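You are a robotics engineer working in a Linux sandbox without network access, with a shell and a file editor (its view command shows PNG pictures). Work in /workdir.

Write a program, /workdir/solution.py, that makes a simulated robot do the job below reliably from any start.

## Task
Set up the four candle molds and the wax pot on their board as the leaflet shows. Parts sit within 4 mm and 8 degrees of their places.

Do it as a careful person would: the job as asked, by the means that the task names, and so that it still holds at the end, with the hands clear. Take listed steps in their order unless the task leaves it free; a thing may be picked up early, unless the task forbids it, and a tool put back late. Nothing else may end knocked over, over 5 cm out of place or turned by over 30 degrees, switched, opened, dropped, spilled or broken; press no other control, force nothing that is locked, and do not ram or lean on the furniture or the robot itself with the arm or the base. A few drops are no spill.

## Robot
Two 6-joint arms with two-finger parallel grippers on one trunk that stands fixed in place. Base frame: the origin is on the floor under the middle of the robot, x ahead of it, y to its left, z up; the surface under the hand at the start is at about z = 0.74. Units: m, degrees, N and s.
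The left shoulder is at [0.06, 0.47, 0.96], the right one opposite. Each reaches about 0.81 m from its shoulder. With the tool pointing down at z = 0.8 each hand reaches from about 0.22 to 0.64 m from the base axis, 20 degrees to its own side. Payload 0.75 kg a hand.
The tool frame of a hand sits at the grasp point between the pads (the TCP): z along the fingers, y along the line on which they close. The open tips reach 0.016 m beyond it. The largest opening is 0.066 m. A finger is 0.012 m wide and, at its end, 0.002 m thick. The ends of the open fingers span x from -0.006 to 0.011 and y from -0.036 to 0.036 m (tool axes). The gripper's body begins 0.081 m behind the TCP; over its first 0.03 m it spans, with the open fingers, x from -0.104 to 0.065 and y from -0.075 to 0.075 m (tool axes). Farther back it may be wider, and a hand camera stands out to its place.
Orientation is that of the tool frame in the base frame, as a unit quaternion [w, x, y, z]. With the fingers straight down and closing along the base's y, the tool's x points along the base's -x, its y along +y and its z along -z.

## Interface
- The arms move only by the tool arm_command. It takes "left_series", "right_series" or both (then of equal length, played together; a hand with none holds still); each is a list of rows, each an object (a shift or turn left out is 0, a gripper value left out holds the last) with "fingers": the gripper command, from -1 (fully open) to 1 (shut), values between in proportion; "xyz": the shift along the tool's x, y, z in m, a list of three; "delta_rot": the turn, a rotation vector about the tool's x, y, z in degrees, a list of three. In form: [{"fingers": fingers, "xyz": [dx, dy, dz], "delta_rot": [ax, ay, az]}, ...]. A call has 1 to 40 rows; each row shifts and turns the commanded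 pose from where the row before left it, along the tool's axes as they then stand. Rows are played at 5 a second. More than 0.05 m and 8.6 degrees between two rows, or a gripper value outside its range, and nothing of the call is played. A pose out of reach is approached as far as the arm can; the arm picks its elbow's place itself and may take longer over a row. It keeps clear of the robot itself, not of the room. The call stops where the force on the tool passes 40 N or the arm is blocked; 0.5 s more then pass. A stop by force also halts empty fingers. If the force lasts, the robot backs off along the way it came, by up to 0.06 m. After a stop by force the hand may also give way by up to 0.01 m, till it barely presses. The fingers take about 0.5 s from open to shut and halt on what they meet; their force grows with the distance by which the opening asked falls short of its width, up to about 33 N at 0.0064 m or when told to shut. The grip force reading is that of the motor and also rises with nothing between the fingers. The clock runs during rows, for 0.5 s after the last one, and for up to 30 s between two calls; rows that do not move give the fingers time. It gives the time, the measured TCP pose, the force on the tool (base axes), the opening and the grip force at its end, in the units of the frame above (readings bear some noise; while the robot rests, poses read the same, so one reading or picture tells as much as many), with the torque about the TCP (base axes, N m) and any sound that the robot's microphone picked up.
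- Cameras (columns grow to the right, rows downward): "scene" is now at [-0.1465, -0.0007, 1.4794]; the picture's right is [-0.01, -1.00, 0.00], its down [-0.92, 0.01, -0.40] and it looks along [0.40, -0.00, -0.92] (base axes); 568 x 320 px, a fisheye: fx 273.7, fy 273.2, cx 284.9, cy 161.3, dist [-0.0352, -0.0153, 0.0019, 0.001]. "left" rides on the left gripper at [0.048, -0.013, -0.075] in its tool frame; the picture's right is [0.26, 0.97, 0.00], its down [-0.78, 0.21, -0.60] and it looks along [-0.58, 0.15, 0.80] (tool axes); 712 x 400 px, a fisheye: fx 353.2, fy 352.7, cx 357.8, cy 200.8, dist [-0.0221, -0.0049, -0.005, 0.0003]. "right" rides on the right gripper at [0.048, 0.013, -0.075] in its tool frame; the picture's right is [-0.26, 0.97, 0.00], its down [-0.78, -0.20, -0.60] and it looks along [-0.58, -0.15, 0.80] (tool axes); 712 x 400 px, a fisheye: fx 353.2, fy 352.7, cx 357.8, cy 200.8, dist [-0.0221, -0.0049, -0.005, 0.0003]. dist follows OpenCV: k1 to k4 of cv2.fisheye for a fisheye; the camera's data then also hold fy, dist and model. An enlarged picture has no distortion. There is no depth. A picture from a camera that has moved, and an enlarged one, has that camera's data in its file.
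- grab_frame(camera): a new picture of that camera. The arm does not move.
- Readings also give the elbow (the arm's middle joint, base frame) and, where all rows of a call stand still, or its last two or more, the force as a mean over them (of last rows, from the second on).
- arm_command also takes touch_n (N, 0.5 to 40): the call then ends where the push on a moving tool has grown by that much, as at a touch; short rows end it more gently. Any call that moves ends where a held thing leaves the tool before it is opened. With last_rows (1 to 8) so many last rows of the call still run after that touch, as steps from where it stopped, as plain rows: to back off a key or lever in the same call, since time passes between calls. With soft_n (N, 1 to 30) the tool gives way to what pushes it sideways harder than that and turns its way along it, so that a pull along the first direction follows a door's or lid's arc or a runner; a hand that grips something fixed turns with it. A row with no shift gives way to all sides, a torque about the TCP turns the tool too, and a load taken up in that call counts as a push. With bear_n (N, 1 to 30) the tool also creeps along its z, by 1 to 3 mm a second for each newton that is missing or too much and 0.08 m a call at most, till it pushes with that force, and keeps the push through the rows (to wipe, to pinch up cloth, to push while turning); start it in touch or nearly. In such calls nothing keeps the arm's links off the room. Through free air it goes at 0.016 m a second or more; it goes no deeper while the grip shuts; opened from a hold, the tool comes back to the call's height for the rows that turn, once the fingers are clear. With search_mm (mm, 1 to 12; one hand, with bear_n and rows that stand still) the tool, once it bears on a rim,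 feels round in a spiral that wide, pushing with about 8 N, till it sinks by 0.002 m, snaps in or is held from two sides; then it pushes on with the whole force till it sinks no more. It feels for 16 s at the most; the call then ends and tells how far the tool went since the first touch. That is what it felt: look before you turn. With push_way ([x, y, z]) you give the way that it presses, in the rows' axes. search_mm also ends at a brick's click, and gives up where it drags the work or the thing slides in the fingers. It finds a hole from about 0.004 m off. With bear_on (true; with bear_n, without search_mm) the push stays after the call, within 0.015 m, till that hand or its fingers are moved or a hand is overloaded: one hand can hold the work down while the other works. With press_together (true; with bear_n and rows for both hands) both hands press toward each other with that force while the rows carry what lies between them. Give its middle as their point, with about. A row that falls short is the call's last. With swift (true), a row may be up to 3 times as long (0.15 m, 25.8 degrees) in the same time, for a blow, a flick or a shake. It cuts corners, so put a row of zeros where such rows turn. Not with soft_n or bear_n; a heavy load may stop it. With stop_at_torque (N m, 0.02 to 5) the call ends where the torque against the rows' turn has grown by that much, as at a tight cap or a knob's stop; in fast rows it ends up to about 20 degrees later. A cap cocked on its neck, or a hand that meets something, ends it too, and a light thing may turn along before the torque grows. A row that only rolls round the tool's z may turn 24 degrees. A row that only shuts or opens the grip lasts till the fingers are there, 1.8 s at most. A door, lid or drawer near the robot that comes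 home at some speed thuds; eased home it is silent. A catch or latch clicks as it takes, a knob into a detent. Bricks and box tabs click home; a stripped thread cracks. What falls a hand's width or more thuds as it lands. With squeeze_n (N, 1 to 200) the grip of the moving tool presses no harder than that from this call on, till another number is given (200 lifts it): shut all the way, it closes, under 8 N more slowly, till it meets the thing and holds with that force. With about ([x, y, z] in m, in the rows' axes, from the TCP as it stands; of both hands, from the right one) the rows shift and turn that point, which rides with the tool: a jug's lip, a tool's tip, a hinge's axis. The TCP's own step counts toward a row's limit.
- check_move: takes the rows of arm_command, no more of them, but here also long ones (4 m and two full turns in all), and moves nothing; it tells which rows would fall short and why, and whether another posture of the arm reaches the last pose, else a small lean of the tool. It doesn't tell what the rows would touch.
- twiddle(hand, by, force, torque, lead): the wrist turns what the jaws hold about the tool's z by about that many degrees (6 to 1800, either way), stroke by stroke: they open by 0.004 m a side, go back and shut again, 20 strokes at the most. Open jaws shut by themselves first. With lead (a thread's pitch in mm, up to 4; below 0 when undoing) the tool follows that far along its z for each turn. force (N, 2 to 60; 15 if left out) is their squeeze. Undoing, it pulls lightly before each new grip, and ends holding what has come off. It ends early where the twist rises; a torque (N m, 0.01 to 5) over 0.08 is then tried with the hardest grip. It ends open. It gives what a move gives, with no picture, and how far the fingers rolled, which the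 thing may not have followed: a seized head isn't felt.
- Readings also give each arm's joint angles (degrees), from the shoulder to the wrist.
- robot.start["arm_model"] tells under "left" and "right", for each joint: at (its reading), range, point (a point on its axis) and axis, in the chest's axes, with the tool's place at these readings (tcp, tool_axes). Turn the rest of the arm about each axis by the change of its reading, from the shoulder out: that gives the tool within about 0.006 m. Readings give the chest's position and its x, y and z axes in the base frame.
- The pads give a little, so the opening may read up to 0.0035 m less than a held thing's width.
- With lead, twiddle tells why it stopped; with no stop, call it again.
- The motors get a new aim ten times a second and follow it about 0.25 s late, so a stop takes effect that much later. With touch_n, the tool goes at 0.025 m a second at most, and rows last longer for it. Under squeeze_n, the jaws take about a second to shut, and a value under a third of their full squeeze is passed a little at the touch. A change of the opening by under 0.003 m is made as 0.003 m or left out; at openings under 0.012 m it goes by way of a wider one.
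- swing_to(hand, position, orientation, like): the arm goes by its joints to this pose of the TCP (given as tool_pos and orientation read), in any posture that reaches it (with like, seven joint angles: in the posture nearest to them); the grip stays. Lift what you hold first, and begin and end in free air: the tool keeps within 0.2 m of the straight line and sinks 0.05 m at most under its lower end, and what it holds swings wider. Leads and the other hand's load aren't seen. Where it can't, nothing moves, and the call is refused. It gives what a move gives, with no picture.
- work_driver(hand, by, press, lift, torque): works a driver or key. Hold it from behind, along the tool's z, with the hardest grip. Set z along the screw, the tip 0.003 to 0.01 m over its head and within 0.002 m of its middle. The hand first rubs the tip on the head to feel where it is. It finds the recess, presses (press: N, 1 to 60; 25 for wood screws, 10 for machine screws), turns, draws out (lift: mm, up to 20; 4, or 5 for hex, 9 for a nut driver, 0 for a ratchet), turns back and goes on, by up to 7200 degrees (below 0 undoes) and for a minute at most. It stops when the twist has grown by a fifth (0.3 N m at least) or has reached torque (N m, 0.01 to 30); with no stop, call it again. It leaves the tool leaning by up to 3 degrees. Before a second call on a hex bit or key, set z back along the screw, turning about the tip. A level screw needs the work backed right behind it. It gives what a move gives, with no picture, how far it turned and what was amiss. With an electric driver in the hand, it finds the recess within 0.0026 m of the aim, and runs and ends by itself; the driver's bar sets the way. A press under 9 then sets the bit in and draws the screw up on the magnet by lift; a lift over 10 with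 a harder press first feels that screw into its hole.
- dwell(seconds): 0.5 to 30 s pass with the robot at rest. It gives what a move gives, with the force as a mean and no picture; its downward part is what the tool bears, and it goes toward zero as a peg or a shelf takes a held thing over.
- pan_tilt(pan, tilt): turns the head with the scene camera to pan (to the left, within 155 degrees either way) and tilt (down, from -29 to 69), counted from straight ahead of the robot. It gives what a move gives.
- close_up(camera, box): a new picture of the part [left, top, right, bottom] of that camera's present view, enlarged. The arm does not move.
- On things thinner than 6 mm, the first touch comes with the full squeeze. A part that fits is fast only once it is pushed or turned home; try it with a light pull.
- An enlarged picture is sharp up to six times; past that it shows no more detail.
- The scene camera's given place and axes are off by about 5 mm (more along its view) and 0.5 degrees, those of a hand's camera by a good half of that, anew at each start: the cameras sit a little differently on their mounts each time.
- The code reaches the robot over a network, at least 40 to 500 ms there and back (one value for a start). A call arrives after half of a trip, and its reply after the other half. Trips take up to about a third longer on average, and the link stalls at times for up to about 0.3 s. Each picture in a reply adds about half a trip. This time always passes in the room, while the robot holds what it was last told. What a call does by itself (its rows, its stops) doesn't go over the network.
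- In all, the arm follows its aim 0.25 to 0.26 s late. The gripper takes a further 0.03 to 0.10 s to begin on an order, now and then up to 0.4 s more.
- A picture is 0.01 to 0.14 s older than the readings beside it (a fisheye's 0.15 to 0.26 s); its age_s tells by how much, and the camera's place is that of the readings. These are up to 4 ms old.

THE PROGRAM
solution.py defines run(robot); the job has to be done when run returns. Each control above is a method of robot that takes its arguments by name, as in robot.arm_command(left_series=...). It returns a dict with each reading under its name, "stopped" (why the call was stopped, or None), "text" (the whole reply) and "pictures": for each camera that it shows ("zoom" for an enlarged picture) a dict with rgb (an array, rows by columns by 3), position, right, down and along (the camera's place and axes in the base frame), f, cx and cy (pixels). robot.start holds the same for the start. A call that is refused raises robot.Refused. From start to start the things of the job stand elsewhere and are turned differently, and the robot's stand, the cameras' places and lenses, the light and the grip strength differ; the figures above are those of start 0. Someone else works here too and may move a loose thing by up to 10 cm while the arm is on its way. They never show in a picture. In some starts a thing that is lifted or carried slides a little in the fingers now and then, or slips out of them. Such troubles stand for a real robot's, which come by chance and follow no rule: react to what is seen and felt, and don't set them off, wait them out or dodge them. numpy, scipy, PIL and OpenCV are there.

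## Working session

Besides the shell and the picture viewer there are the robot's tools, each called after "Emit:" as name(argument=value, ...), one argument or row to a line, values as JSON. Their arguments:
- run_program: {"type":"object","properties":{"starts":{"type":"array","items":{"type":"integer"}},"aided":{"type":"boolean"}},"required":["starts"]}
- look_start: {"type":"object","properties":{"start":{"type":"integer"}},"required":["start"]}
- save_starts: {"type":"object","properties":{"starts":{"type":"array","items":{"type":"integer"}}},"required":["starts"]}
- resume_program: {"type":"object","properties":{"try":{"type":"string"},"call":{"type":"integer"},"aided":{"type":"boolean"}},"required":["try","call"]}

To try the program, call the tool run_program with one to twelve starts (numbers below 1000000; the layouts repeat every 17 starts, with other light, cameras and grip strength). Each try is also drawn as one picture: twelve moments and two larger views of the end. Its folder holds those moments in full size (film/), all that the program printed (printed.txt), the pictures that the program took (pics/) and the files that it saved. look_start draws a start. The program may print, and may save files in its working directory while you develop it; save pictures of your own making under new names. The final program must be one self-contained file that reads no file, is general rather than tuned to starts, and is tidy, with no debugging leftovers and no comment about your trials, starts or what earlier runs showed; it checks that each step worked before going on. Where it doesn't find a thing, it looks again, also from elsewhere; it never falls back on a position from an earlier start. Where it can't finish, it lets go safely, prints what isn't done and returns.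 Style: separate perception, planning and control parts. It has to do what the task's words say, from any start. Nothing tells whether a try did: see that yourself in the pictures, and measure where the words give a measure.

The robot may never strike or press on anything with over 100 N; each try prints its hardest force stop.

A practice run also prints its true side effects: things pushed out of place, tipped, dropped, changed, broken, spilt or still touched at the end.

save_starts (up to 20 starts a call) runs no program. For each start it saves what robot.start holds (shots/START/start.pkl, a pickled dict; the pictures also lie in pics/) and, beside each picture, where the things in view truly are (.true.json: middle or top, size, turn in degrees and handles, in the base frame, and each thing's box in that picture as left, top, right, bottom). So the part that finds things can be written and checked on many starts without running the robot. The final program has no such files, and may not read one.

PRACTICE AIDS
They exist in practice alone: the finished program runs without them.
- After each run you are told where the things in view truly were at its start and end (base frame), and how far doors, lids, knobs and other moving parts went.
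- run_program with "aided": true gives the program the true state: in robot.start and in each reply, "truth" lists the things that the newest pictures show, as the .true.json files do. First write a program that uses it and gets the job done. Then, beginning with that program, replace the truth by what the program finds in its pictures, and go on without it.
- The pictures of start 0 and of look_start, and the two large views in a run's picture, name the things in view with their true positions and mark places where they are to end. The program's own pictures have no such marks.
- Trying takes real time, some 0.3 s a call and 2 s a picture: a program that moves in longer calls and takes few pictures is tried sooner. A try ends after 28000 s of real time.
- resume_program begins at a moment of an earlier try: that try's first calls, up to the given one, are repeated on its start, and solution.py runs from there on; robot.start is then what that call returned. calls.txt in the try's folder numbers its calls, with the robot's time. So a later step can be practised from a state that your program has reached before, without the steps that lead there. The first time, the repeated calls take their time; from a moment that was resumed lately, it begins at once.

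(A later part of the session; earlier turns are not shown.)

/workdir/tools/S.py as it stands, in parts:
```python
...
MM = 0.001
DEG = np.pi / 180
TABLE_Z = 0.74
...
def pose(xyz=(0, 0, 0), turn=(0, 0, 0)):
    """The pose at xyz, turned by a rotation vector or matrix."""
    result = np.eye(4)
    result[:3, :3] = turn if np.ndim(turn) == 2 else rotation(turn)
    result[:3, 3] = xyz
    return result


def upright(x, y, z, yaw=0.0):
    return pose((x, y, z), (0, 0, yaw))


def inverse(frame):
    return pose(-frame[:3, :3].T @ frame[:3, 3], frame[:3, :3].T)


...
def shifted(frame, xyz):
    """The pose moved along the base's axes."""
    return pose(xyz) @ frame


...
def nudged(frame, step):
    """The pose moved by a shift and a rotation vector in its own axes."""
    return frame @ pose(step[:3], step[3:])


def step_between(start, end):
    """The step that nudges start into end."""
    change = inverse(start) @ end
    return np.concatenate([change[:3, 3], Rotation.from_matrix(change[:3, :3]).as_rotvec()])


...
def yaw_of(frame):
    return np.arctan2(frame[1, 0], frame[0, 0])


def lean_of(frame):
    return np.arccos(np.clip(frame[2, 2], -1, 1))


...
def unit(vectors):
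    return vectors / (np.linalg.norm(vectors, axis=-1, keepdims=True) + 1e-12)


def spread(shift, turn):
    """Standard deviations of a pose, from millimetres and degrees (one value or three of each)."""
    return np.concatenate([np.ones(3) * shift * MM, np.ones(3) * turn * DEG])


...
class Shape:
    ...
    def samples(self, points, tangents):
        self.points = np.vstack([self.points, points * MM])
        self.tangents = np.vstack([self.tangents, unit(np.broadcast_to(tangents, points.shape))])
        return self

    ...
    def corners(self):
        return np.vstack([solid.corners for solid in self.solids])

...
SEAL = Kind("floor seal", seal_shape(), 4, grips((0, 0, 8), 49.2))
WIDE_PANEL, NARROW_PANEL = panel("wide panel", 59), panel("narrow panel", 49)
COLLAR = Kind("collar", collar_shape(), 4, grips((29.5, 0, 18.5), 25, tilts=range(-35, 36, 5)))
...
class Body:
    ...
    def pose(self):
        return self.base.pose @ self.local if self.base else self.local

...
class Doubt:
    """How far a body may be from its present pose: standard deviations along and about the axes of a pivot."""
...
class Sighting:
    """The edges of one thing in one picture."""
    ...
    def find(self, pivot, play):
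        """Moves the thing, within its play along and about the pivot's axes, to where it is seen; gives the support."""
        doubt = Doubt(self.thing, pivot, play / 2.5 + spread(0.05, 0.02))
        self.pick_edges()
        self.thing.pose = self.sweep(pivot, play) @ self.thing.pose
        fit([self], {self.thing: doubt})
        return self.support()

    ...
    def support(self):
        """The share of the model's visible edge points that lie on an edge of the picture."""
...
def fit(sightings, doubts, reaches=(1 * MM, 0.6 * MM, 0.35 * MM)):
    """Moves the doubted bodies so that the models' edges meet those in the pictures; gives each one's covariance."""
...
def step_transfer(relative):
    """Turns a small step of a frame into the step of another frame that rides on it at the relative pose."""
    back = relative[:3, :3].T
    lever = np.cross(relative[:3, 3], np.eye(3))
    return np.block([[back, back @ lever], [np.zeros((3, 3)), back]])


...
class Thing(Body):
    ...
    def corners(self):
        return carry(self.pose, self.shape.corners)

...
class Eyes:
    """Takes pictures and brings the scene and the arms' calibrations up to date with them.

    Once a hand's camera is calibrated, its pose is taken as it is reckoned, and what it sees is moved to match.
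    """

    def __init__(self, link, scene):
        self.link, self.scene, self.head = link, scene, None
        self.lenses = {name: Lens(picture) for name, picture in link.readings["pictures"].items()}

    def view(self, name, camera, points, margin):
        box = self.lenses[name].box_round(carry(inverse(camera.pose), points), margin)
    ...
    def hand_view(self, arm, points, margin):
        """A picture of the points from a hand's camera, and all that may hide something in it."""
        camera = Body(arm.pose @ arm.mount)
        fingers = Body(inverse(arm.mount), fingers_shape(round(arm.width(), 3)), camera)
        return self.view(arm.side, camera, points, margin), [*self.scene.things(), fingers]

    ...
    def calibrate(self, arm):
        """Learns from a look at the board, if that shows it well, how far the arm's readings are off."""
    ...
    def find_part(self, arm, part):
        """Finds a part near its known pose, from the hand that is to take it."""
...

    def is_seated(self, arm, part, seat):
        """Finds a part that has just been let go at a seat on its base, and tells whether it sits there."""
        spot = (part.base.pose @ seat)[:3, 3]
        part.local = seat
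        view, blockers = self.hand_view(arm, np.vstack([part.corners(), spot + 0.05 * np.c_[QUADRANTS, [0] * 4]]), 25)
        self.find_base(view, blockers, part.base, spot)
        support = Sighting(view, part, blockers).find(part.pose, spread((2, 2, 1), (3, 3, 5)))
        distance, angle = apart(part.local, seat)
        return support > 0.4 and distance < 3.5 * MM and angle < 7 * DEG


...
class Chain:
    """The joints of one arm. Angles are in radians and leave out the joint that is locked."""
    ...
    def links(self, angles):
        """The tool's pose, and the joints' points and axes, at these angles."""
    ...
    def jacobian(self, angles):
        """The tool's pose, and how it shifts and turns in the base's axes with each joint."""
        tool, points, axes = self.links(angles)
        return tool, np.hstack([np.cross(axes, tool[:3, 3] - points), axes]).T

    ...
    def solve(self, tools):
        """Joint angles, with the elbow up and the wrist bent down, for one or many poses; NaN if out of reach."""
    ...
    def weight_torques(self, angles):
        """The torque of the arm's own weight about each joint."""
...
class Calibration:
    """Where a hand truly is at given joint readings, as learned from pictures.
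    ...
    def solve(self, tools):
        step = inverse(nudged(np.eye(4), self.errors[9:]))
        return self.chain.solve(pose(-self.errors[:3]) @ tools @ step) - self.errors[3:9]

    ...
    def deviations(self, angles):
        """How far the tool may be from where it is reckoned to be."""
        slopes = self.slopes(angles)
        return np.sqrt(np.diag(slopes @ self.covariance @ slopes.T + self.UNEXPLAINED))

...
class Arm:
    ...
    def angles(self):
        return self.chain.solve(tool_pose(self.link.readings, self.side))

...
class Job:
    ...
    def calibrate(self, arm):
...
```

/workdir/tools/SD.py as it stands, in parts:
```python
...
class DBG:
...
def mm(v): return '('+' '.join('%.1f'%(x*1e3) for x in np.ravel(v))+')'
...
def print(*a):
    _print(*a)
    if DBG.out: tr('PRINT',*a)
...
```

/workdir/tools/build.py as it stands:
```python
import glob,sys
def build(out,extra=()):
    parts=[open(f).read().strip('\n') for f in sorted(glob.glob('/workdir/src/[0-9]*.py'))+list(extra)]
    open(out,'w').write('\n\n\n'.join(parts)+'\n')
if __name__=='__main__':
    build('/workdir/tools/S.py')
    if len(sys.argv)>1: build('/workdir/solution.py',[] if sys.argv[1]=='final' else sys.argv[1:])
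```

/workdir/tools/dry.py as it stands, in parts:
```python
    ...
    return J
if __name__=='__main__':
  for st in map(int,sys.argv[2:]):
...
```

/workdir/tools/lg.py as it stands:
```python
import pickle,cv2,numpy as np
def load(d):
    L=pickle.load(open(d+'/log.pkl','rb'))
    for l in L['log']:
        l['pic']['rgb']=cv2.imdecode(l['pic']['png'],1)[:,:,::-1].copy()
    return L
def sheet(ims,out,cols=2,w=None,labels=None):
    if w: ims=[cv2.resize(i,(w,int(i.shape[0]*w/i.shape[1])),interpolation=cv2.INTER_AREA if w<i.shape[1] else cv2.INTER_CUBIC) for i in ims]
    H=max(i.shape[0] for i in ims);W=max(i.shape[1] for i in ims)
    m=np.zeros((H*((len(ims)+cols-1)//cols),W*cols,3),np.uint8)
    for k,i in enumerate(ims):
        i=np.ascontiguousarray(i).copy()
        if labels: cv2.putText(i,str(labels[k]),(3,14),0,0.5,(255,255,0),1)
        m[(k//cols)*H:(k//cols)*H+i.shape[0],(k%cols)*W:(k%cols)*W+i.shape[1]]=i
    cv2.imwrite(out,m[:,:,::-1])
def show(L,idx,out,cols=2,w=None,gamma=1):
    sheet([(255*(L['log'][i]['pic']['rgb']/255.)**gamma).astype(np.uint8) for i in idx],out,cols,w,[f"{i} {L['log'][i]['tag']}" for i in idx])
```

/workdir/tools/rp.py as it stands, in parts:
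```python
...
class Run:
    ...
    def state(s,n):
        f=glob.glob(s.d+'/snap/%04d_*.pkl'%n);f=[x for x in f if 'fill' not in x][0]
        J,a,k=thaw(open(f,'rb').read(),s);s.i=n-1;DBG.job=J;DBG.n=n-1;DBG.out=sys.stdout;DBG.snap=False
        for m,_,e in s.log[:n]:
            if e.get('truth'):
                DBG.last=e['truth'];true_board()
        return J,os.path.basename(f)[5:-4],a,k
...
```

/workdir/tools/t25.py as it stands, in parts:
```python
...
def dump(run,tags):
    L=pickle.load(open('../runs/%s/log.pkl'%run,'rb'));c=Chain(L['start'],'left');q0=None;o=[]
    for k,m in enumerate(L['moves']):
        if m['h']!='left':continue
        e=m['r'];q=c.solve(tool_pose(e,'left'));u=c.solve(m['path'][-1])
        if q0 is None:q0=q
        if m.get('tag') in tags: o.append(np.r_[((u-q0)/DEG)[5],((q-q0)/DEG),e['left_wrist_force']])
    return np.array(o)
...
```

View /workdir/view/a.png

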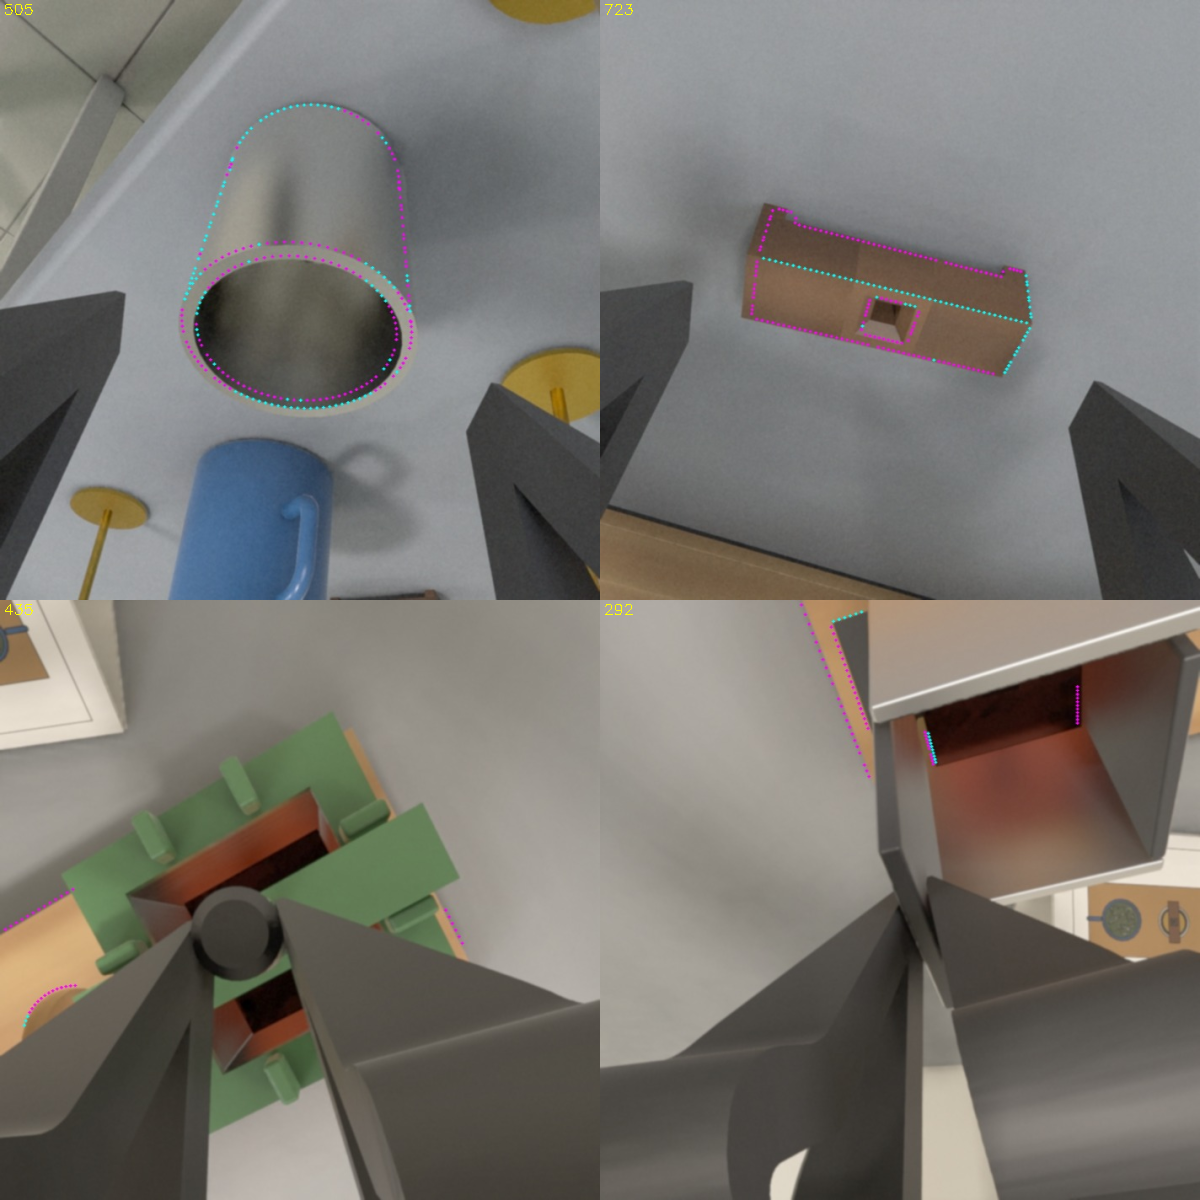

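```bash
cd /workdir/tools; export OMP_NUM_THREADS=1 OPENBLAS_NUM_THREADS=1; cat > t44.py <<'E'
from rp import *
for name in sys.argv[1:]:
    R=Run(name);print(name)
    for f in sorted(glob.glob(R.d+'/snap/*find_part.pkl')):
        n=int(os.path.basename(f)[:4])
        try: J,nm,a,k=R.state(n)
        except Exception as e: print(n,'ERR',e);continue
        arm,part=a
        if part.base: continue
        view,bl=J.eyes.hand_view(arm,part.corners(),60)
        p0=part.pose
        s=Sighting(view,part,bl).find(pose(part.pose[:3,3]),spread((14,14,10),(1,1,10 if part.kind.folds else 0)))
        print(n,arm.side[0],'%-14s'%part.kind.name,'%.2f'%s,mm(part.pose[:3,3]-p0[:3,3]),'z%.1f'%((part.pose[2,3]-TABLE_Z)*1e3),'tilt%.1f'%(lean_of(part.pose)/DEG),(arm.angles()/DEG).round().astype(int),'dev',mm(arm.calibration.deviations(arm.angles())[:3]))
E
python3 t44.py 025_start28 025_start21
```

```text
025_start28
39 r floor seal     0.89 (-1.0 1.0 0.3) z0.3 tilt0.0 [ 54  53  55  11  61 -46] dev (1.1 1.0 0.8)
  39  130.6 PRINT 39 r floor seal     0.89 (-1.0 1.0 0.3) z0.3 tilt0.0 [ 54  53  55  11  61 -46] dev (1.1 1.0 0.8)
311 l collar         0.86 (-0.1 -0.4 1.0) z1.0 tilt0.0 [ 40  32  92   5  59 -66] dev (0.9 0.8 0.8)
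 311  780.0 PRINT 311 l collar         0.86 (-0.1 -0.4 1.0) z1.0 tilt0.0 [ 40  32  92   5  59 -66] dev (0.9 0.8 0.8)
327 r collar         0.91 (-0.8 2.5 0.8) z0.8 tilt0.1 [67 46 67 -3 51 15] dev (1.6 0.9 0.8)
 327  817.4 PRINT 327 r collar         0.91 (-0.8 2.5 0.8) z0.8 tilt0.1 [67 46 67 -3 51 15] dev (1.6 0.9 0.8)
350 l bridge         0.97 (-0.1 -0.7 -1.4) z-1.4 tilt0.1 [ 23  13 128  -2  43 -73] dev (1.0 0.9 1.1)
 350  874.3 PRINT 350 l bridge         0.97 (-0.1 -0.7 -1.4) z-1.4 tilt0.1 [ 23  13 128  -2  43 -73] dev (1.0 0.9 1.1)
366 r bridge         0.97 (-0.9 1.9 1.1) z1.1 tilt0.1 [60 51 58 -1 55  8] dev (1.4 0.9 0.8)
 366  922.6 PRINT 366 r bridge         0.97 (-0.9 1.9 1.1) z1.1 tilt0.1 [60 51 58 -1 55  8] dev (1.4 0.9 0.8)
445 r votive mold    0.19 (2.1 9.8 1.4) z1.4 tilt0.0 [-11  55  55  24  95  52] dev (1.2 1.9 0.9)
 445 1126.5 PRINT 445 r votive mold    0.19 (2.1 9.8 1.4) z1.4 tilt0.0 [-11  55  55  24  95  52] dev (1.2 1.9 0.9)
452 r votive mold    1.00 (1.1 0.3 -0.6) z-0.6 tilt0.1 [ 17  36  98 -10  89  -2] dev (1.5 1.8 1.6)
 452 1140.8 PRINT 452 r votive mold    1.00 (1.1 0.3 -0.6) z-0.6 tilt0.1 [ 17  36  98 -10  89  -2] dev (1.5 1.8 1.6)
479 r votive mold    0.99 (1.3 -0.5 -0.9) z-0.9 tilt0.1 [ -2  56  52  15 103  35] dev (1.5 1.2 1.3)
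 479 1207.0 PRINT 479 r votive mold    0.99 (1.3 -0.5 -0.9) z-0.9 tilt0.1 [ -2  56  52  15 103  35] dev (1.5 1.2 1.3)
505 l votive mold    0.96 (0.9 -0.7 4.7) z4.7 tilt0.2 [66 52 54  3 56 10] dev (1.0 0.9 0.7)
 505 1281.4 PRINT 505 l votive mold    0.96 (0.9 -0.7 4.7) z4.7 tilt0.2 [66 52 54  3 56 10] dev (1.0 0.9 0.7)
513 l votive mold    0.96 (0.3 -0.3 3.7) z3.7 tilt0.1 [66 52 55  3 56 10] dev (1.0 0.9 0.7)
 513 1304.8 PRINT 513 l votive mold    0.96 (0.3 -0.3 3.7) z3.7 tilt0.1 [66 52 55  3 56 10] dev (1.0 0.9 0.7)
521 l votive mold    0.95 (0.8 -0.4 4.9) z4.9 tilt0.2 [66 51 54  2 57 11] dev (1.0 0.9 0.7)
 521 1328.2 PRINT 521 l votive mold    0.95 (0.8 -0.4 4.9) z4.9 tilt0.2 [66 51 54  2 57 11] dev (1.0 0.9 0.7)
529 l votive mold    0.93 (0.5 -0.6 5.6) z5.6 tilt0.2 [65 51 54  3 57 11] dev (1.0 0.9 0.7)
 529 1351.5 PRINT 529 l votive mold    0.93 (0.5 -0.6 5.6) z5.6 tilt0.2 [65 51 54  3 57 11] dev (1.0 0.9 0.7)
561 r short wick pin 0.98 (2.2 1.4 0.0) z0.0 tilt0.3 [30 29 92 -2 84  7] dev (1.0 1.4 1.4)
 561 1413.5 PRINT 561 r short wick pin 0.98 (2.2 1.4 0.0) z0.0 tilt0.3 [30 29 92 -2 84  7] dev (1.0 1.4 1.4)
586 l short wick pin 0.89 (0.6 -1.2 4.1) z4.1 tilt0.1 [56 50 55  7 48 -1] dev (0.8 0.9 0.7)
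 586 1480.0 PRINT 586 l short wick pin 0.89 (0.6 -1.2 4.1) z4.1 tilt0.1 [56 50 55  7 48 -1] dev (0.8 0.9 0.7)
610 l short wick pin 0.92 (1.3 0.1 3.3) z3.3 tilt0.3 [65 39 70 -1 59 27] dev (1.0 0.9 0.7)
 610 1522.5 PRINT 610 l short wick pin 0.92 (1.3 0.1 3.3) z3.3 tilt0.3 [65 39 70 -1 59 27] dev (1.0 0.9 0.7)
633 r wick bar       0.91 (2.2 -0.5 0.7) z0.7 tilt0.1 [ 11  29 102 -14  30  36] dev (1.5 0.8 1.2)
 633 1570.1 PRINT 633 r wick bar       0.91 (2.2 -0.5 0.7) z0.7 tilt0.1 [ 11  29 102 -14  30  36] dev (1.5 0.8 1.2)
669 r wick bar       0.82 (1.0 -0.1 -0.4) z-0.4 tilt0.0 [ 17  48  62  -1  68 -11] dev (1.2 0.9 0.8)
 669 1639.5 PRINT 669 r wick bar       0.82 (1.0 -0.1 -0.4) z-0.4 tilt0.0 [ 17  48  62  -1  68 -11] dev (1.2 0.9 0.8)
687 r wick bar       0.83 (1.5 -1.2 -0.6) z-0.6 tilt0.0 [  9  31 108  57  35  82] dev (1.2 1.4 1.0)
 687 1685.0 PRINT 687 r wick bar       0.83 (1.5 -1.2 -0.6) z-0.6 tilt0.0 [  9  31 108  57  35  82] dev (1.2 1.4 1.0)
723 l wick bar       0.98 (2.8 0.1 3.9) z3.9 tilt0.1 [ 62  55  51 -11  77 100] dev (0.7 1.0 0.7)
 723 1775.2 PRINT 723 l wick bar       0.98 (2.8 0.1 3.9) z3.9 tilt0.1 [ 62  55  51 -11  77 100] dev (0.7 1.0 0.7)
730 l wick bar       0.98 (1.4 0.1 4.1) z4.1 tilt0.1 [ 61  56  50 -11  77 100] dev (0.7 1.0 0.7)
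 730 1795.3 PRINT 730 l wick bar       0.98 (1.4 0.1 4.1) z4.1 tilt0.1 [ 61  56  50 -11  77 100] dev (0.7 1.0 0.7)
025_start21
 730 1795.3 PRINT 025_start21
36 r floor seal     0.92 (-0.4 1.2 0.2) z0.2 tilt0.0 [ 45  49  63   0  64 -42] dev (1.1 0.8 0.8)
  36  111.2 PRINT 36 r floor seal     0.92 (-0.4 1.2 0.2) z0.2 tilt0.0 [ 45  49  63   0  64 -42] dev (1.1 0.8 0.8)
315 l collar         0.00 (0.0 0.0 0.0) z0.0 tilt0.0 [41 36 85  1 56 33] dev (0.9 1.1 1.0)
 315  813.0 PRINT 315 l collar         0.00 (0.0 0.0 0.0) z0.0 tilt0.0 [41 36 85  1 56 33] dev (0.9 1.1 1.0)
322 l collar         0.87 (0.1 0.8 0.7) z0.7 tilt0.1 [ 32  35  86   1  57 112] dev (1.2 1.1 1.0)
 322  830.5 PRINT 322 l collar         0.87 (0.1 0.8 0.7) z0.7 tilt0.1 [ 32  35  86   1  57 112] dev (1.2 1.1 1.0)
342 r collar         0.84 (0.8 -0.3 0.0) z0.0 tilt0.1 [ 49  41  76   2  62 -78] dev (1.3 1.2 0.9)
 342  886.2 PRINT 342 r collar         0.84 (0.8 -0.3 0.0) z0.0 tilt0.1 [ 49  41  76   2  62 -78] dev (1.3 1.2 0.9)
366 l bridge         0.83 (0.1 0.3 1.4) z1.4 tilt0.0 [12 32 95  8 58 39] dev (1.4 1.0 1.2)
 366  949.2 PRINT 366 l bridge         0.83 (0.1 0.3 1.4) z1.4 tilt0.0 [12 32 95  8 58 39] dev (1.4 1.0 1.2)
385 r bridge         0.98 (0.6 -1.3 0.3) z0.3 tilt0.0 [ 58  41  78 -14  56  60] dev (0.9 1.5 0.9)
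 385 1008.5 PRINT 385 r bridge         0.98 (0.6 -1.3 0.3) z0.3 tilt0.0 [ 58  41  78 -14  56  60] dev (0.9 1.5 0.9)
466 r votive mold    0.97 (0.5 -1.4 0.8) z0.8 tilt0.2 [-22  54  61  30  95  42] dev (1.1 2.4 0.9)
 466 1192.3 PRINT 466 r votive mold    0.97 (0.5 -1.4 0.8) z0.8 tilt0.2 [-22  54  61  30  95  42] dev (1.1 2.4 0.9)
```

```bash
cd /workdir/tools; sed -n '/^ 529 /,/^ 633 /p' ../runs/025_start28/trace.txt | cut -c1-210 | head -64
```

```text
 529 1351.5     FIND_PART l | votive 0.43/249 @(-66.4 276.4 -0.1)(0.0 -0.0 -166.9) ERR (-9.1 -1.5 0.1) yaw 0.0 tilt 0.0/0 0.2s 
 531 1355.1     settle n2 off(-0.5 1.1 0.4) 0.3 F[-3  6  0]
 534 1359.9     settle n2 off(-0.5 0.1 -1.5) 0.2 F[ 2 -3 -1]
 535 1361.4     set_fingers 0.0 -> 42.7 g24.8 F[ 0 -1  0]
 537 1364.0     CHECK_LOAD l L0.96/232 dh(-5.4 0.1 5.1)(0.1 -0.4 -0.0) @(-60.6 277.3 39.1)(0.4 0.2 -166.5) ERR (-2.3 -0.8 5.4) yaw 0.0 tilt 0.4/0 0.8s 
 537 1364.0   insert l lean20 c0.0 w45 q[38 51 61  0 50 16]
 538 1373.8     pass_gate (20.0)
 539 1373.8       WATCH l L0.96/232 dh(-0.1 0.1 -0.0)(0.1 0.1 -0.0) @(77.8 4.0 37.0)(-0.4 -0.2 -134.8) ERR (0.2 0.4 2.3) yaw 0.0 tilt 0.5/1 b0.68/133(2.2 -1.2 0.3) 1.0s 
 542 1379.3       settle n3 off(1.1 -0.2 0.0) 0.2 F[ 1  0 -2]
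 543 1379.3       WATCH l L0.95/231 dh(-0.0 -0.0 0.0)(-0.0 0.0 0.0) @(73.2 -1.5 31.2)(0.2 0.1 -134.9) ERR (-0.4 0.1 2.4) yaw 0.0 tilt 0.2/0 b0.64/129(-0.6 0.1 -0.1) 1.1s 
 551 1391.9       settle n8 off(0.9 0.1 -0.4) 0.2 F[-1  1 -2]
 554 1396.9       lower n3 to 0.0 off(1.3 -1.5 1.9) @(72.2 -0.8 9.9)(0.4 0.3 -134.9) F[-4  2  4] 
 555 1398.1     set_fingers 59.0 -> 58.7 g0.0 F[ 4 -3  0]
 557 1400.3   IS_SEATED l b0.75/118(0.5 -0.0 -0.1) | votive 0.78/195 @(73.4 -1.1 8.9)(-0.2 0.5 -135.0) ERR (0.2 -0.5 1.1) yaw 0.0 tilt 0.5/0 0.4s True
 557 1400.3 fill short wick pin (-62.0 0.0 12.0)
 557 1400.3   take r lean25 c1.0 w4 q[30 30 98 -2 76  7]
 558 1401.9     set_fingers 18.0 -> 18.3 g0.1 F[2 0 1]
 561 1413.5     FIND_PART r | short  0.91/169 @(-244.4 278.9 -0.3)(0.0 0.0 -76.5)  0.2s 
 562 1415.5     settle n1 off(0.7 0.3 0.4) 0.4 F[2 2 0]
 563 1417.5     settle n0 off(0.4 0.5 0.9) 0.3 F[-1  0 -1]
 564 1418.5     set_fingers 0.0 -> 2.9 g24.7 F[ 0 -1  0]
 566 1421.2     CHECK_LOAD r L1.00/104 dh(-1.0 -0.2 0.2)(-0.2 -0.2 -0.0) @(-244.2 279.7 34.2)(0.2 0.3 -76.4)  0.9s 
 566 1421.2   insert r lean25 c0.0 w4 q[  43   59   40  -13   58 -142]
 569 1442.3     pass_gate (46.0)
 570 1442.3       WATCH r L0.98/105 dh(-0.0 0.1 0.2)(0.1 0.1 0.0) @(-63.3 0.5 70.2)(0.1 -0.3 89.6)  b0.99/175(-0.8 -0.2 -0.2) | votive 1.00/105 @(-62.3 0.4 8.0)(-0.2 0.3 75.0) ERR (-0.0 -0.7 0.2) yaw 0.0 tilt 0
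 571 1445.0       settle n1 off(-0.3 0.1 -1.3) 0.1 F[6 6 0]
 572 1445.0       WATCH r L0.97/106 dh(-0.1 0.1 -0.0)(0.0 0.1 0.0) @(-63.4 2.3 59.9)(-0.0 0.2 89.9)  b0.95/176(1.1 1.4 -0.2) | votive 1.00/108 @(-62.4 0.5 7.9)(-0.3 0.4 75.0) ERR (-0.2 -0.6 0.2) yaw 0.0 tilt 0.
 574 1449.3       settle n2 off(0.1 -0.2 -0.7) 0.2 F[-3 -3 -1]
 578 1456.3       lower n4 to 0.0 off(-0.9 -0.3 0.6) @(-62.7 1.8 12.6)(0.2 -0.3 89.9) F[ 1  0 -2] 
 579 1457.3     set_fingers 18.0 -> 17.8 g0.1 F[-3 -4 -1]
 581 1459.5   IS_SEATED r b0.97/182(-0.4 -0.3 0.1) | short  1.00/60 @(-61.8 0.6 12.0)(-0.3 0.7 90.0)  0.3s True
 581 1459.5 fill short wick pin (6.0 0.0 12.0)
 581 1459.5   take l lean30 c1.5 w4 q[56 58 45  7 48 -1]
 582 1461.0     set_fingers 18.0 -> 18.7 g0.1 F[3 0 0]
 586 1480.0     FIND_PART l | short  0.65/246 @(-82.6 181.0 0.1)(-0.0 -0.0 -166.9) ERR (-4.4 -0.8 -0.4) yaw 0.0 tilt 0.0/0 0.2s 
 587 1482.0     settle n1 off(0.1 0.0 3.0) 0.3 F[-2  4 -1]
 588 1484.0     settle n0 off(0.1 -0.3 -0.4) 0.1 F[ 4 -6 -1]
 589 1485.2     set_fingers 0.0 -> 2.9 g24.8 F[ 4 -6  0]
 591 1487.8     CHECK_LOAD l L0.93/208 dh(-1.9 -0.0 5.4)(-0.0 -0.8 0.0) @(-81.1 181.4 40.3)(1.0 0.0 -166.8) ERR (-0.9 0.3 4.8) yaw 0.0 tilt 1.0/1 0.9s 
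 591 1487.8   insert l lean30 c0.0 w4 q[42 56 47 -5 50 23]
 592 1494.8     pass_gate (46.0)
 593 1494.8       WATCH l L0.94/208 dh(-0.0 -0.0 0.0)(0.0 0.0 0.0) @(10.8 1.6 69.7)(-0.3 -0.2 -135.0) ERR (3.3 1.6 2.2) yaw 0.0 tilt 0.4/1 b0.83/173(3.1 -3.5 0.8) | votive 0.58/81 @(7.2 0.4 8.0)(1.4 0.5 90.0) E
 594 1497.5       settle n1 off(0.3 1.4 -0.7) 0.5 F[-5  4 -1]
 595 1497.5       WATCH l L0.95/207 dh(-0.0 -0.0 0.1)(-0.0 0.1 0.0) @(9.9 1.3 60.8)(-0.2 -0.2 -134.5) ERR (3.7 2.0 3.3) yaw 0.0 tilt 0.2/1 b0.72/182(1.2 0.1 -0.4) | votive 0.61/142 @(7.4 0.5 7.9)(2.0 0.7 90.0) 
 599 1504.7       settle n4 off(0.1 -0.3 2.0) 0.4 F[-6  5 -1]
 605 1515.1       lower n6 to 0.0 off(3.3 -2.9 3.6) @(5.3 -1.2 15.6)(0.7 0.7 -135.0) F[ 2 -2  4] 
 606 1516.0     set_fingers 18.0 -> 17.8 g0.1 F[ 4 -4  1]
 608 1518.2   IS_SEATED l b0.70/74(0.4 0.5 -0.4) | short  0.97/64 @(6.0 -0.4 12.2)(-0.5 -0.8 -135.0) ERR (0.9 0.5 -0.3) yaw 0.0 tilt 1.0/0 0.4s True
 608 1518.2 fill short wick pin (74.0 0.0 12.0)
 608 1518.2   take l lean15 c0.4 w4 q[65 44 68 -1 56 27]
 610 1522.5     FIND_PART l | short  0.65/230 @(12.2 269.1 0.0)(-0.0 -0.0 -152.0) ERR (2.8 2.2 -0.5) yaw 0.0 tilt 0.0/0 0.2s 
 612 1525.9     settle n2 off(-0.9 0.2 0.3) 0.2 F[-1  3 -2]
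 613 1527.9     settle n0 off(-0.2 0.4 0.7) 0.1 F[-1  1 -1]
 614 1528.9     set_fingers 0.0 -> 2.9 g24.8 F[ 1 -1  1]
 616 1531.5     CHECK_LOAD l L0.91/202 dh(-0.6 -0.2 4.2)(-0.1 -1.1 0.0) @(14.8 268.8 38.1)(0.8 0.4 -152.2) ERR (4.0 2.7 3.6) yaw 0.0 tilt 0.9/0 0.8s 
 616 1531.5   insert l lean15 c0.0 w4 q[37 54 47  2 66 14]
 617 1539.4     pass_gate (46.0)
 618 1539.4       WATCH l L0.94/203 dh(-0.1 0.1 0.2)(0.1 0.2 -0.0) @(69.9 -2.8 69.4)(-0.3 -0.1 -135.1) ERR (-0.3 0.8 1.9) yaw 0.0 tilt 0.3/1 b0.63/181(-3.3 3.2 0.6) | votive 0.94/127 @(73.5 -0.8 8.9)(-0.2 0.9 -
 619 1542.3       settle n1 off(-0.3 -0.1 -0.9) 0.2 F[-2  1 -2]
 620 1542.3       WATCH l L0.98/203 dh(0.0 -0.0 0.1)(0.0 -0.1 0.0) @(73.4 -0.1 60.1)(0.0 0.0 -134.6) ERR (-0.6 0.6 1.6) yaw 0.0 tilt 0.0/1 b0.72/199(-0.3 -0.3 0.1) | votive 0.97/183 @(73.3 -0.9 9.0)(-0.2 0.7 -1
 620 1542.3       settle n0 off(-0.3 0.3 -0.9) 0.4 F[-2  1 -2]
 626 1553.7       lower n6 to 0.0 off(2.5 -1.5 1.5) @(70.9 -2.2 13.5)(0.5 0.4 -135.0) F[ 1 -1  4] 
 627 1554.6     set_fingers 18.0 -> 17.8 g0.0 F[ 3 -3  0]
 629 1556.8   IS_SEATED l b0.68/115(0.3 -0.0 -0.1) | short  0.97/60 @(73.3 -0.2 12.1)(-1.0 -1.3 -135.0) ERR (-0.2 0.3 -0.4) yaw 0.0 tilt 1.6/0 0.3s True
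```

```bash
cd /workdir/tools; export OMP_NUM_THREADS=1 OPENBLAS_NUM_THREADS=1; cat > cal1.py <<'E'
from rp import *
import builtins
for name in sys.argv[1:]:
    R=Run(name);out=[];B=None
    for f in sorted(glob.glob(R.d+'/snap/*.pkl')):
        n=int(os.path.basename(f)[:4]);nm=os.path.basename(f)[5:-4]
        if nm not in('calibrate','watch','is_seated','find_part'): continue
        try:
            nx=sorted(glob.glob(R.d+'/snap/*.pkl'));J,nm,a,k=R.state(n)
        except Exception as e: builtins.print(n,'ERR',repr(e));continue
        DBG.out=None;arm=a[0];board=J.scene.board
        if B is None: B=board.pose.copy()
        if nm=='calibrate':
            c0=len(arm.calibration.samples);SD.Eyes.calibrate.__closure__[0].cell_contents(J.eyes,arm) if 0 else None
            os.chdir('/workdir/tools');DBG.out=open(os.devnull,'w');J.eyes.calibrate(arm)
            if len(arm.calibration.samples)>c0:
                q,T,W=arm.calibration.samples[-1];out.append(dict(n=n,kind=nm,side=arm.side,q=q,T=T,C=np.linalg.inv(W)-Calibration.UNEXPLAINED,s=1,load=None))
            continue
        view,bl=J.eyes.hand_view(arm,board.corners(),0);cam=view.camera
        if nm=='find_part':
            th=a[1]
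            if th.base is not None and not isinstance(th.base,Thing): continue
            th=th.base or th
            s=Sighting(view,th,bl)
            sup=s.find(pose(th.pose[:3,3]),spread((14,14,8),(0.6,0.6,10 if th.kind.folds else 0)))
        else:
            th=board;spot=a[2] if nm=='watch' else (board.pose@a[2])[:3,3]
            if nm=='is_seated': a[1].local=a[2]
            s=Sighting(view,th,bl)
            if len(s.points)<90: continue
            sup=s.find(pose(spot),spread((6,6,6),(0.6,0.6,0.8)))
        if sup<0.7: continue
        C=fit([s],{cam:Doubt(cam,cam.pose,spread(15,4))},(0.5*MM,0.35*MM))[cam]
        true=B if th is board else upright(*th.pose[:2,3],TABLE_Z,yaw_of(th.pose))
        T=true@inverse(th.pose)@cam.pose@inverse(arm.mount);tt=step_transfer(inverse(arm.mount));C=tt@C@tt.T
        if th is not board:
            A=step_transfer(inverse(true)@T);C=C+A@np.diag(spread((50,50,0),(0,0,60))**2)@A.T
        out.append(dict(n=n,kind=nm,side=arm.side,q=arm.angles(),T=T,C=C,s=s.support(),load=arm.load.kind.name if arm.load else None,at=inverse(T)@(pose(spot) if th is board else true)))
    ch={a.side:{k:v for k,v in a.chain.__dict__.items()} for a in J.arms}
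    pickle.dump((out,ch),open('/tmp/cal_%s.pkl'%name,'wb'));builtins.print(name,len(out))
E
(python3 cal1.py 025_start28 023_start17 023_start39 > /tmp/d1.txt 2>&1 & python3 cal1.py 025_start21 023_start42 023_start43 > /tmp/d2.txt 2>&1; wait); tail -n 4 /tmp/d1.txt /tmp/d2.txt | cut -c1-200
```

```text
==> /tmp/d1.txt <==
025_start28 78
023_start17 86
023_start39 98

==> /tmp/d2.txt <==
208 ERR IndexError('list index out of range')
217 ERR IndexError('list index out of range')
220 ERR IndexError('list index out of range')
023_start43 83
```

```bash
cd /workdir/tools; export OMP_NUM_THREADS=1 OPENBLAS_NUM_THREADS=1; grep -v ERR /tmp/d2.txt; grep -c ERR /tmp/d2.txt; cat > cal2.py <<'E'
from S import *
import pickle,glob,sys
np.set_printoptions(precision=2,suppress=True,linewidth=200)
U=np.diag(spread(0.5,0.12)**2)
def mk(d):
    c=Chain.__new__(Chain);c.__dict__.update(d);return c
MASS={'wax pot':0.25,'votive mold':0.04,'wide panel':0.06,'narrow panel':0.05}
def feats(ch,s,terms):
    q=s['q'];tau=ch.weight_torques(q);cols=[];dev=[]
    def add(j,v,d): c=np.zeros(6);c[j]=v;cols.append(c);dev.append(d)
    for j in range(6):
        add(j,1,2*DEG)
    for t,js,d in terms:
        for j in js:
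            add(j,{'flex':tau[j],'scale':q[j]-MID[j],'sign':np.tanh(tau[j]/0.05),'sin':np.sin(q[j]),'cos':np.cos(q[j]),'sin2':np.sin(2*q[j]),'cos2':np.cos(2*q[j])}.get(t,0),d*DEG)
    return np.array(cols).T,np.array(dev)
MID=np.array([30,45,70,0,65,0])*DEG
def model(ch,s,x,terms,geo):
    F,dev=feats(ch,s,terms);n=F.shape[1];q=s['q']+F@x[:n];T,Jm=ch.jacobian(q)
    R=np.kron(np.eye(2),T[:3,:3].T);cols=[R@Jm@F,R[:,:3],np.eye(6)];dev=[dev,[8*MM]*3,spread(0.7,0.3)];k=n+9
    P=shifted(nudged(T,x[n+3:n+9]),x[n:n+3])
    if 'tilt' in geo:
        A=np.array([np.r_[np.cross(a,T[:3,3]-ch.shoulder),a] for a in np.eye(3)[:2]]).T
        cols.append(R@A);dev.append([geo['tilt']*DEG]*2);P=nudged(P,R@A@x[k:k+2]);k+=2
    if 'len' in geo:
        _,p,_=ch.links(q);A=np.array([np.r_[unit(p[2]-p[1]),0,0,0],np.r_[unit(p[4]-p[2]),0,0,0],np.r_[unit(T[:3,3]-p[4]),0,0,0]]).T
        cols.append(R@A);dev.append([geo['len']*MM]*3);P=nudged(P,R@A@x[k:k+3]);k+=3
    return P,np.hstack(cols),np.concatenate(dev)
def fitm(ch,S,terms,geo):
    x=np.zeros(200);_,A,dev=model(ch,S[0],x,terms,geo);x=np.zeros(len(dev))
    for it in range(4):
        H=np.diag(dev**-2.);g=-x*dev**-2.
        for s in S:
            P,A,_=model(ch,s,x,terms,geo);W=np.linalg.inv(s['C']+U);r=step_between(P,s['T']);w=1/(1+r@W@r/30) if it>1 else 1
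            H+=w*A.T@W@A;g+=w*A.T@W@r
        x=x+np.linalg.solve(H,g)
    return x
def resid(ch,S,x,terms,geo):
    o=[]
    for s in S:
        if 'at' not in s: continue
        P=model(ch,s,x,terms,geo)[0];a=P@s['at'];b=s['T']@s['at'];d=(a[:3,3]-b[:3,3])*1e3;r=Rotation.from_matrix(a[:3,:3]@b[:3,:3].T).as_rotvec()/DEG
        o.append(np.r_[d,r,s['kind']=='find_part',s['n']])
    return np.array(o)
D=[]
for f in sorted(glob.glob('/tmp/cal_*.pkl')):
    out,ch=pickle.load(open(f,'rb'))
    for side in ch:
        S=[s for s in out if s['side']==side]
        if len(S)>12: D.append((f[9:-4]+side[0],mk(ch[side]),S))
def rms(v): return np.sqrt(np.mean(v**2,axis=0))
def report(terms,geo,first=False,show=False):
    allr=[];X=[]
    for nm,ch,S in D:
        x=fitm(ch,[s for s in S if s['kind']=='calibrate'] if first else S,terms,geo);r=resid(ch,S,x,terms,geo);allr.append(r);X.append(x)
        if show: print('  ',nm,len(S),rms(r[r[:,6]==0,:6]),'z',rms(r[r[:,6]==1,2]).round(2),np.abs(r[:,2]).max().round(1))
    r=np.vstack(allr);print('first' if first else 'all  ',terms,geo,rms(r[r[:,6]==0,:6]),'z %.2f'%rms(r[r[:,6]==1,2]));return np.array(X)
if __name__=='__main__':
    report([],{},True,True);report([],{},False,True)
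    for terms,geo in (([('flex',(1,2,3,4),0.5)],{}),([('scale',range(6),1)],{}),([('sign',(3,4,5),0.5)],{}),([],{'tilt':0.5}),([],{'len':2}),([('sin',range(6),1),('cos',range(6),1)],{})):
        report(terms,geo)
E
python3 cal2.py
```

```text
025_start21 54
023_start42 82
023_start43 83
8
   023_start17l 50 [0.37 0.33 0.51 0.11 0.17 0.07] z 1.66 4.2
   023_start17r 36 [0.75 0.27 0.36 0.2  0.24 0.17] z 1.03 2.2
   023_start39l 48 [0.35 0.28 0.87 0.23 0.18 0.05] z 1.72 4.4
   023_start39r 50 [0.51 0.29 0.37 0.26 0.34 0.09] z 1.13 1.7
   023_start42l 44 [0.34 0.3  0.42 0.12 0.4  0.12] z 1.79 2.5
   023_start42r 38 [0.44 0.36 0.91 0.18 0.32 0.11] z 0.26 2.5
   023_start43l 40 [0.33 0.37 0.36 0.15 0.15 0.12] z 0.8 1.2
   023_start43r 43 [0.47 0.3  0.25 0.13 0.51 0.07] z 1.31 1.9
   025_start21r 42 [0.41 0.41 0.45 0.14 0.19 0.05] z 0.52 1.6
   025_start28l 28 [1.25 0.54 2.26 0.35 0.37 0.1 ] z 3.69 5.5
   025_start28r 50 [0.71 0.64 1.04 0.21 0.26 0.09] z 0.62 4.7
first [] {} [0.52 0.38 0.71 0.19 0.29 0.1 ] z 1.86
   023_start17l 50 [0.31 0.26 0.36 0.1  0.19 0.06] z 1.51 3.7
   023_start17r 36 [0.34 0.26 0.39 0.22 0.22 0.15] z 0.86 2.0
   023_start39l 48 [0.29 0.26 0.26 0.2  0.15 0.06] z 1.5 4.0
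   023_start39r 50 [0.28 0.23 0.32 0.17 0.23 0.08] z 1.12 1.8
   023_start42l 44 [0.25 0.29 0.4  0.14 0.32 0.05] z 1.73 2.4
   023_start42r 38 [0.35 0.34 0.88 0.17 0.25 0.11] z 0.2 2.7
   023_start43l 40 [0.3  0.2  0.25 0.16 0.15 0.12] z 0.81 1.3
   023_start43r 43 [0.24 0.2  0.29 0.12 0.39 0.07] z 1.15 1.8
   025_start21r 42 [0.26 0.24 0.4  0.13 0.16 0.05] z 0.59 1.8
   025_start28l 28 [0.74 0.49 0.81 0.24 0.28 0.14] z 1.91 3.0
   025_start28r 50 [0.36 0.31 0.87 0.16 0.25 0.07] z 0.59 3.8
all   [] {} [0.32 0.27 0.5  0.16 0.24 0.09] z 1.31
all   [('flex', (1, 2, 3, 4), 0.5)] {} [0.33 0.26 0.5  0.16 0.23 0.08] z 1.26
all   [('scale', range(0, 6), 1)] {} [0.32 0.27 0.5  0.16 0.24 0.08] z 1.21
all   [('sign', (3, 4, 5), 0.5)] {} [0.32 0.26 0.51 0.16 0.24 0.09] z 1.27
all   [] {'tilt': 0.5} [0.29 0.24 0.48 0.15 0.22 0.08] z 0.86
all   [] {'len': 2} [0.32 0.26 0.5  0.16 0.24 0.08] z 1.27
all   [('sin', range(0, 6), 1), ('cos', range(0, 6), 1)] {} [0.32 0.26 0.5  0.16 0.23 0.08] z 1.14
```

```bash
cd /workdir/tools; export OMP_NUM_THREADS=1 OPENBLAS_NUM_THREADS=1; cat > cal3.py <<'E'
from cal2 import *
X=report([],{'tilt':0.5});
for (nm,_,_),x in zip(D,X): print(nm,(x[:6]/DEG),x[6:9]*1e3,x[9:12]*1e3,x[12:15]/DEG,x[15:]/DEG)
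for nm,ch,S in D:
    if nm in sys.argv[1:]:
        x=fitm(ch,S,[],{'tilt':0.5});print(nm)
        for s in S:
            P=model(ch,s,x,[],{'tilt':0.5})[0];at=s.get('at',np.eye(4));a=P@at;b=s['T']@at
            print(s['n'],s['kind'][:6],'%-10s'%str(s['load'])[:10],'%.2f'%s['s'],(s['q']/DEG).round().astype(int),(a[:3,3]-b[:3,3]).round(4)*1e3,Rotation.from_matrix(a[:3,:3]@b[:3,:3].T).as_rotvec().round(4)/DEG,(np.sqrt(np.diag(s['C']))[:3]*1e3).round(1))
E
python3 cal3.py 025_start28l
```

```text
all   [] {'tilt': 0.5} [0.29 0.24 0.48 0.15 0.22 0.08] z 0.86
023_start17l [-0.91  0.17  0.31  2.44 -0.69 -4.53] [ 0.71 -0.14 -0.03] [ 0.78 -0.09  0.1 ] [-0.02  0.42  0.1 ] [-0.13 -0.37]
023_start17r [ 1.53  0.6  -0.25 -4.    0.32  2.31] [ 5.32  0.55 -0.03] [ 0.67  0.07 -0.36] [0.02 0.13 0.05] [-0.07 -0.33]
023_start39l [-1.05  0.06 -0.7   3.53 -0.73 -1.08] [-5.71 13.79 -1.44] [0.77 0.02 0.24] [-0.05 -0.16  0.02] [-0.13  0.07]
023_start39r [ 0.7   0.26 -0.02 -2.88  1.12  0.99] [ 3.93 13.67  0.02] [ 0.64 -0.06  0.04] [-0.14 -0.29  0.02] [-0.3  -0.22]
023_start42l [ 0.44  0.07  0.4  -2.78  0.9  -2.72] [ 2.52 -5.52  0.7 ] [0.71 0.25 0.1 ] [-0.13  0.12  0.06] [ 0.36 -0.31]
023_start42r [ 0.94 -0.06  0.08 -1.41  1.29 -0.74] [11.65 -2.21  1.68] [0.85 0.14 0.2 ] [ 0.    0.22 -0.02] [-0.06  0.25]
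023_start43l [ 0.14 -0.06  0.17  0.03  0.85  0.64] [-6.17  3.97  0.13] [ 0.64 -0.07 -0.03] [ 0.02  0.25 -0.01] [ 0.03 -0.04]
023_start43r [-0.16  0.54  0.36  0.12 -2.01  1.22] [-16.35   3.72   1.  ] [ 0.7   0.22 -0.17] [-0.01  0.05  0.03] [-0.04 -0.58]
025_start21r [-1.18  0.03  0.26  3.51  0.05  3.11] [-8.6  -1.18  0.41] [ 0.82 -0.05  0.16] [-0.25  0.18  0.07] [ 0.24 -0.13]
025_start28l [ 1.35  0.02 -0.19 -4.64 -1.7  -2.65] [-9.35 -1.14 -1.17] [ 0.46 -0.23 -0.03] [-0.15 -0.04  0.06] [ 0.58 -0.13]
025_start28r [-0.51  0.37 -0.08  1.17  0.61 -7.53] [-1.63  4.06  0.1 ] [ 0.68  0.08 -0.04] [-0.07 -0.02 -0.17] [ 0.13 -0.28]
025_start28l
26 calibr None       1.00 [36 44 51  0 85 36] [-5.3 -1.2 -2.2] [ 0.04 -1.97 -0.05] [3.2 1.6 1.8]
29 calibr None       1.00 [  47   30   95  -33   36 -147] [-0.2  0.1 -0.4] [ 0.18 -0.41  0.15] [1.  0.8 0.4]
31 calibr None       1.00 [ 17   6 110  32  41 -86] [-0.9 -0.8  0.3] [ 0.3  -0.17 -0.02] [1.  2.5 1.6]
33 calibr None       1.00 [   8   43   51   37   87 -125] [-0.4 -0.4 -0.1] [-0.13 -0.14  0.09] [1.9 1.2 1.7]
35 calibr None       1.00 [49 62 25 -2 62 55] [-0.1  0.2 -6. ] [ 0.3   0.22 -0.1 ] [1.  0.8 0.7]
70 find_p None       0.83 [ 0 32 79  8 91  8] [-0.1 -1.4 -1. ] [ 0.11 -0.37  0.19] [77.2 54.6 28.1]
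153 find_p None       0.81 [  7  60  41  14 115  17] [-0.9 -0.7 -1.2] [ 0.09 -0.48  0.22] [44.  71.8 31.5]
196 find_p None       0.88 [  3  58  46  11 113  13] [-0.7 -0.7 -0.6] [ 0.09 -0.42  0.25] [44.3 72.5 31.5]
257 find_p None       0.88 [  39   20  141 -116   45  -18] [-0.9  2.4 -1.1] [ 0.02 -0.41  0.43] [48.5 77.1 66.3]
311 find_p None       0.87 [ 40  32  92   5  59 -66] [0.2 0.5 0.4] [0.25 0.09 0.33] [50.  57.3  0.7]
350 find_p None       0.98 [ 23  13 128  -2  43 -73] [0.1 0.5 0.7] [ 0.17 -0.03  0.32] [49.8 50.5  4.3]
390 find_p None       0.99 [ 20  38  89 -16 101 -20] [-1.7 -0.9  3.1] [0.28 0.11 0.47] [32.3 66.8 38.2]
505 find_p None       0.96 [66 52 54  3 56 10] [-0.2  0.7 -0.1] [0.1  0.1  0.01] [47.  53.3 16.9]
513 find_p None       0.93 [66 52 55  3 56 10] [-0.2  0.6 -1.2] [0.01 0.15 0.02] [47.1 53.4 16.8]
521 find_p None       0.96 [66 51 54  2 57 11] [-0.3  0.6  0.2] [0.04 0.16 0.02] [47.2 53.8 16.6]
529 find_p None       0.93 [65 51 54  3 57 11] [-0.4  0.6  0.9] [0.04 0.24 0.03] [47.1 53.6 16.8]
539 watch votive mol 0.99 [38 50 58  1 55 16] [ 0.3 -0.1  0.3] [ 0.1  -0.27  0.  ] [0.5 0.4 0.6]
543 watch votive mol 0.99 [38 51 57  1 54 15] [-0.3  0.3 -0.1] [ 0.19 -0.17 -0.03] [0.3 0.3 0.4]
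557 is_sea None       1.00 [38 47 63  1 52 16] [ 0.3  0.1 -0.2] [ 0.1  -0.22 -0.07] [0.5 0.5 0.4]
586 find_p None       0.93 [56 50 55  7 48 -1] [-0.5  1.3  0. ] [-0.32 -0.18 -0.01] [43.7 57.  24.3]
593 watch short wick 0.97 [42 56 38 -3 61 20] [ 0.8 -0.1 -0.6] [-0.44  0.15 -0.26] [0.9 1.2 1.2]
595 watch short wick 0.96 [42 56 38 -4 60 21] [ 0.9  0.8 -0.2] [-0.22  0.09 -0.09] [0.8 1.  1.1]
610 find_p None       0.93 [65 39 70 -1 59 27] [-1.5  0.4  0.4] [-0.16 -0.21  0.06] [48.4 51.6 12.6]
618 watch short wick 0.83 [37 54 36  3 78 13] [0.2 0.6 0. ] [-0.17  0.42 -0.06] [1.1 0.9 0.4]
620 watch short wick 0.91 [37 52 41  3 74 14] [-0.8 -0.2  0.7] [-0.31 -0.39 -0.21] [0.9 0.9 0.5]
629 is_sea None       0.96 [38 49 50  3 68 14] [ 0.2  0.  -0.1] [-0.04 -0.43 -0.08] [0.9 0.8 0.5]
723 find_p None       0.97 [ 62  55  51 -11  77 100] [-1.2 -0.2  0.3] [-0.1   0.25 -0.24] [48.2 52.7 13.3]
730 find_p None       0.98 [ 61  56  50 -11  77 100] [-1.2 -0.3  0.5] [-0.15  0.22 -0.28] [48.2 51.9 13.3]
```

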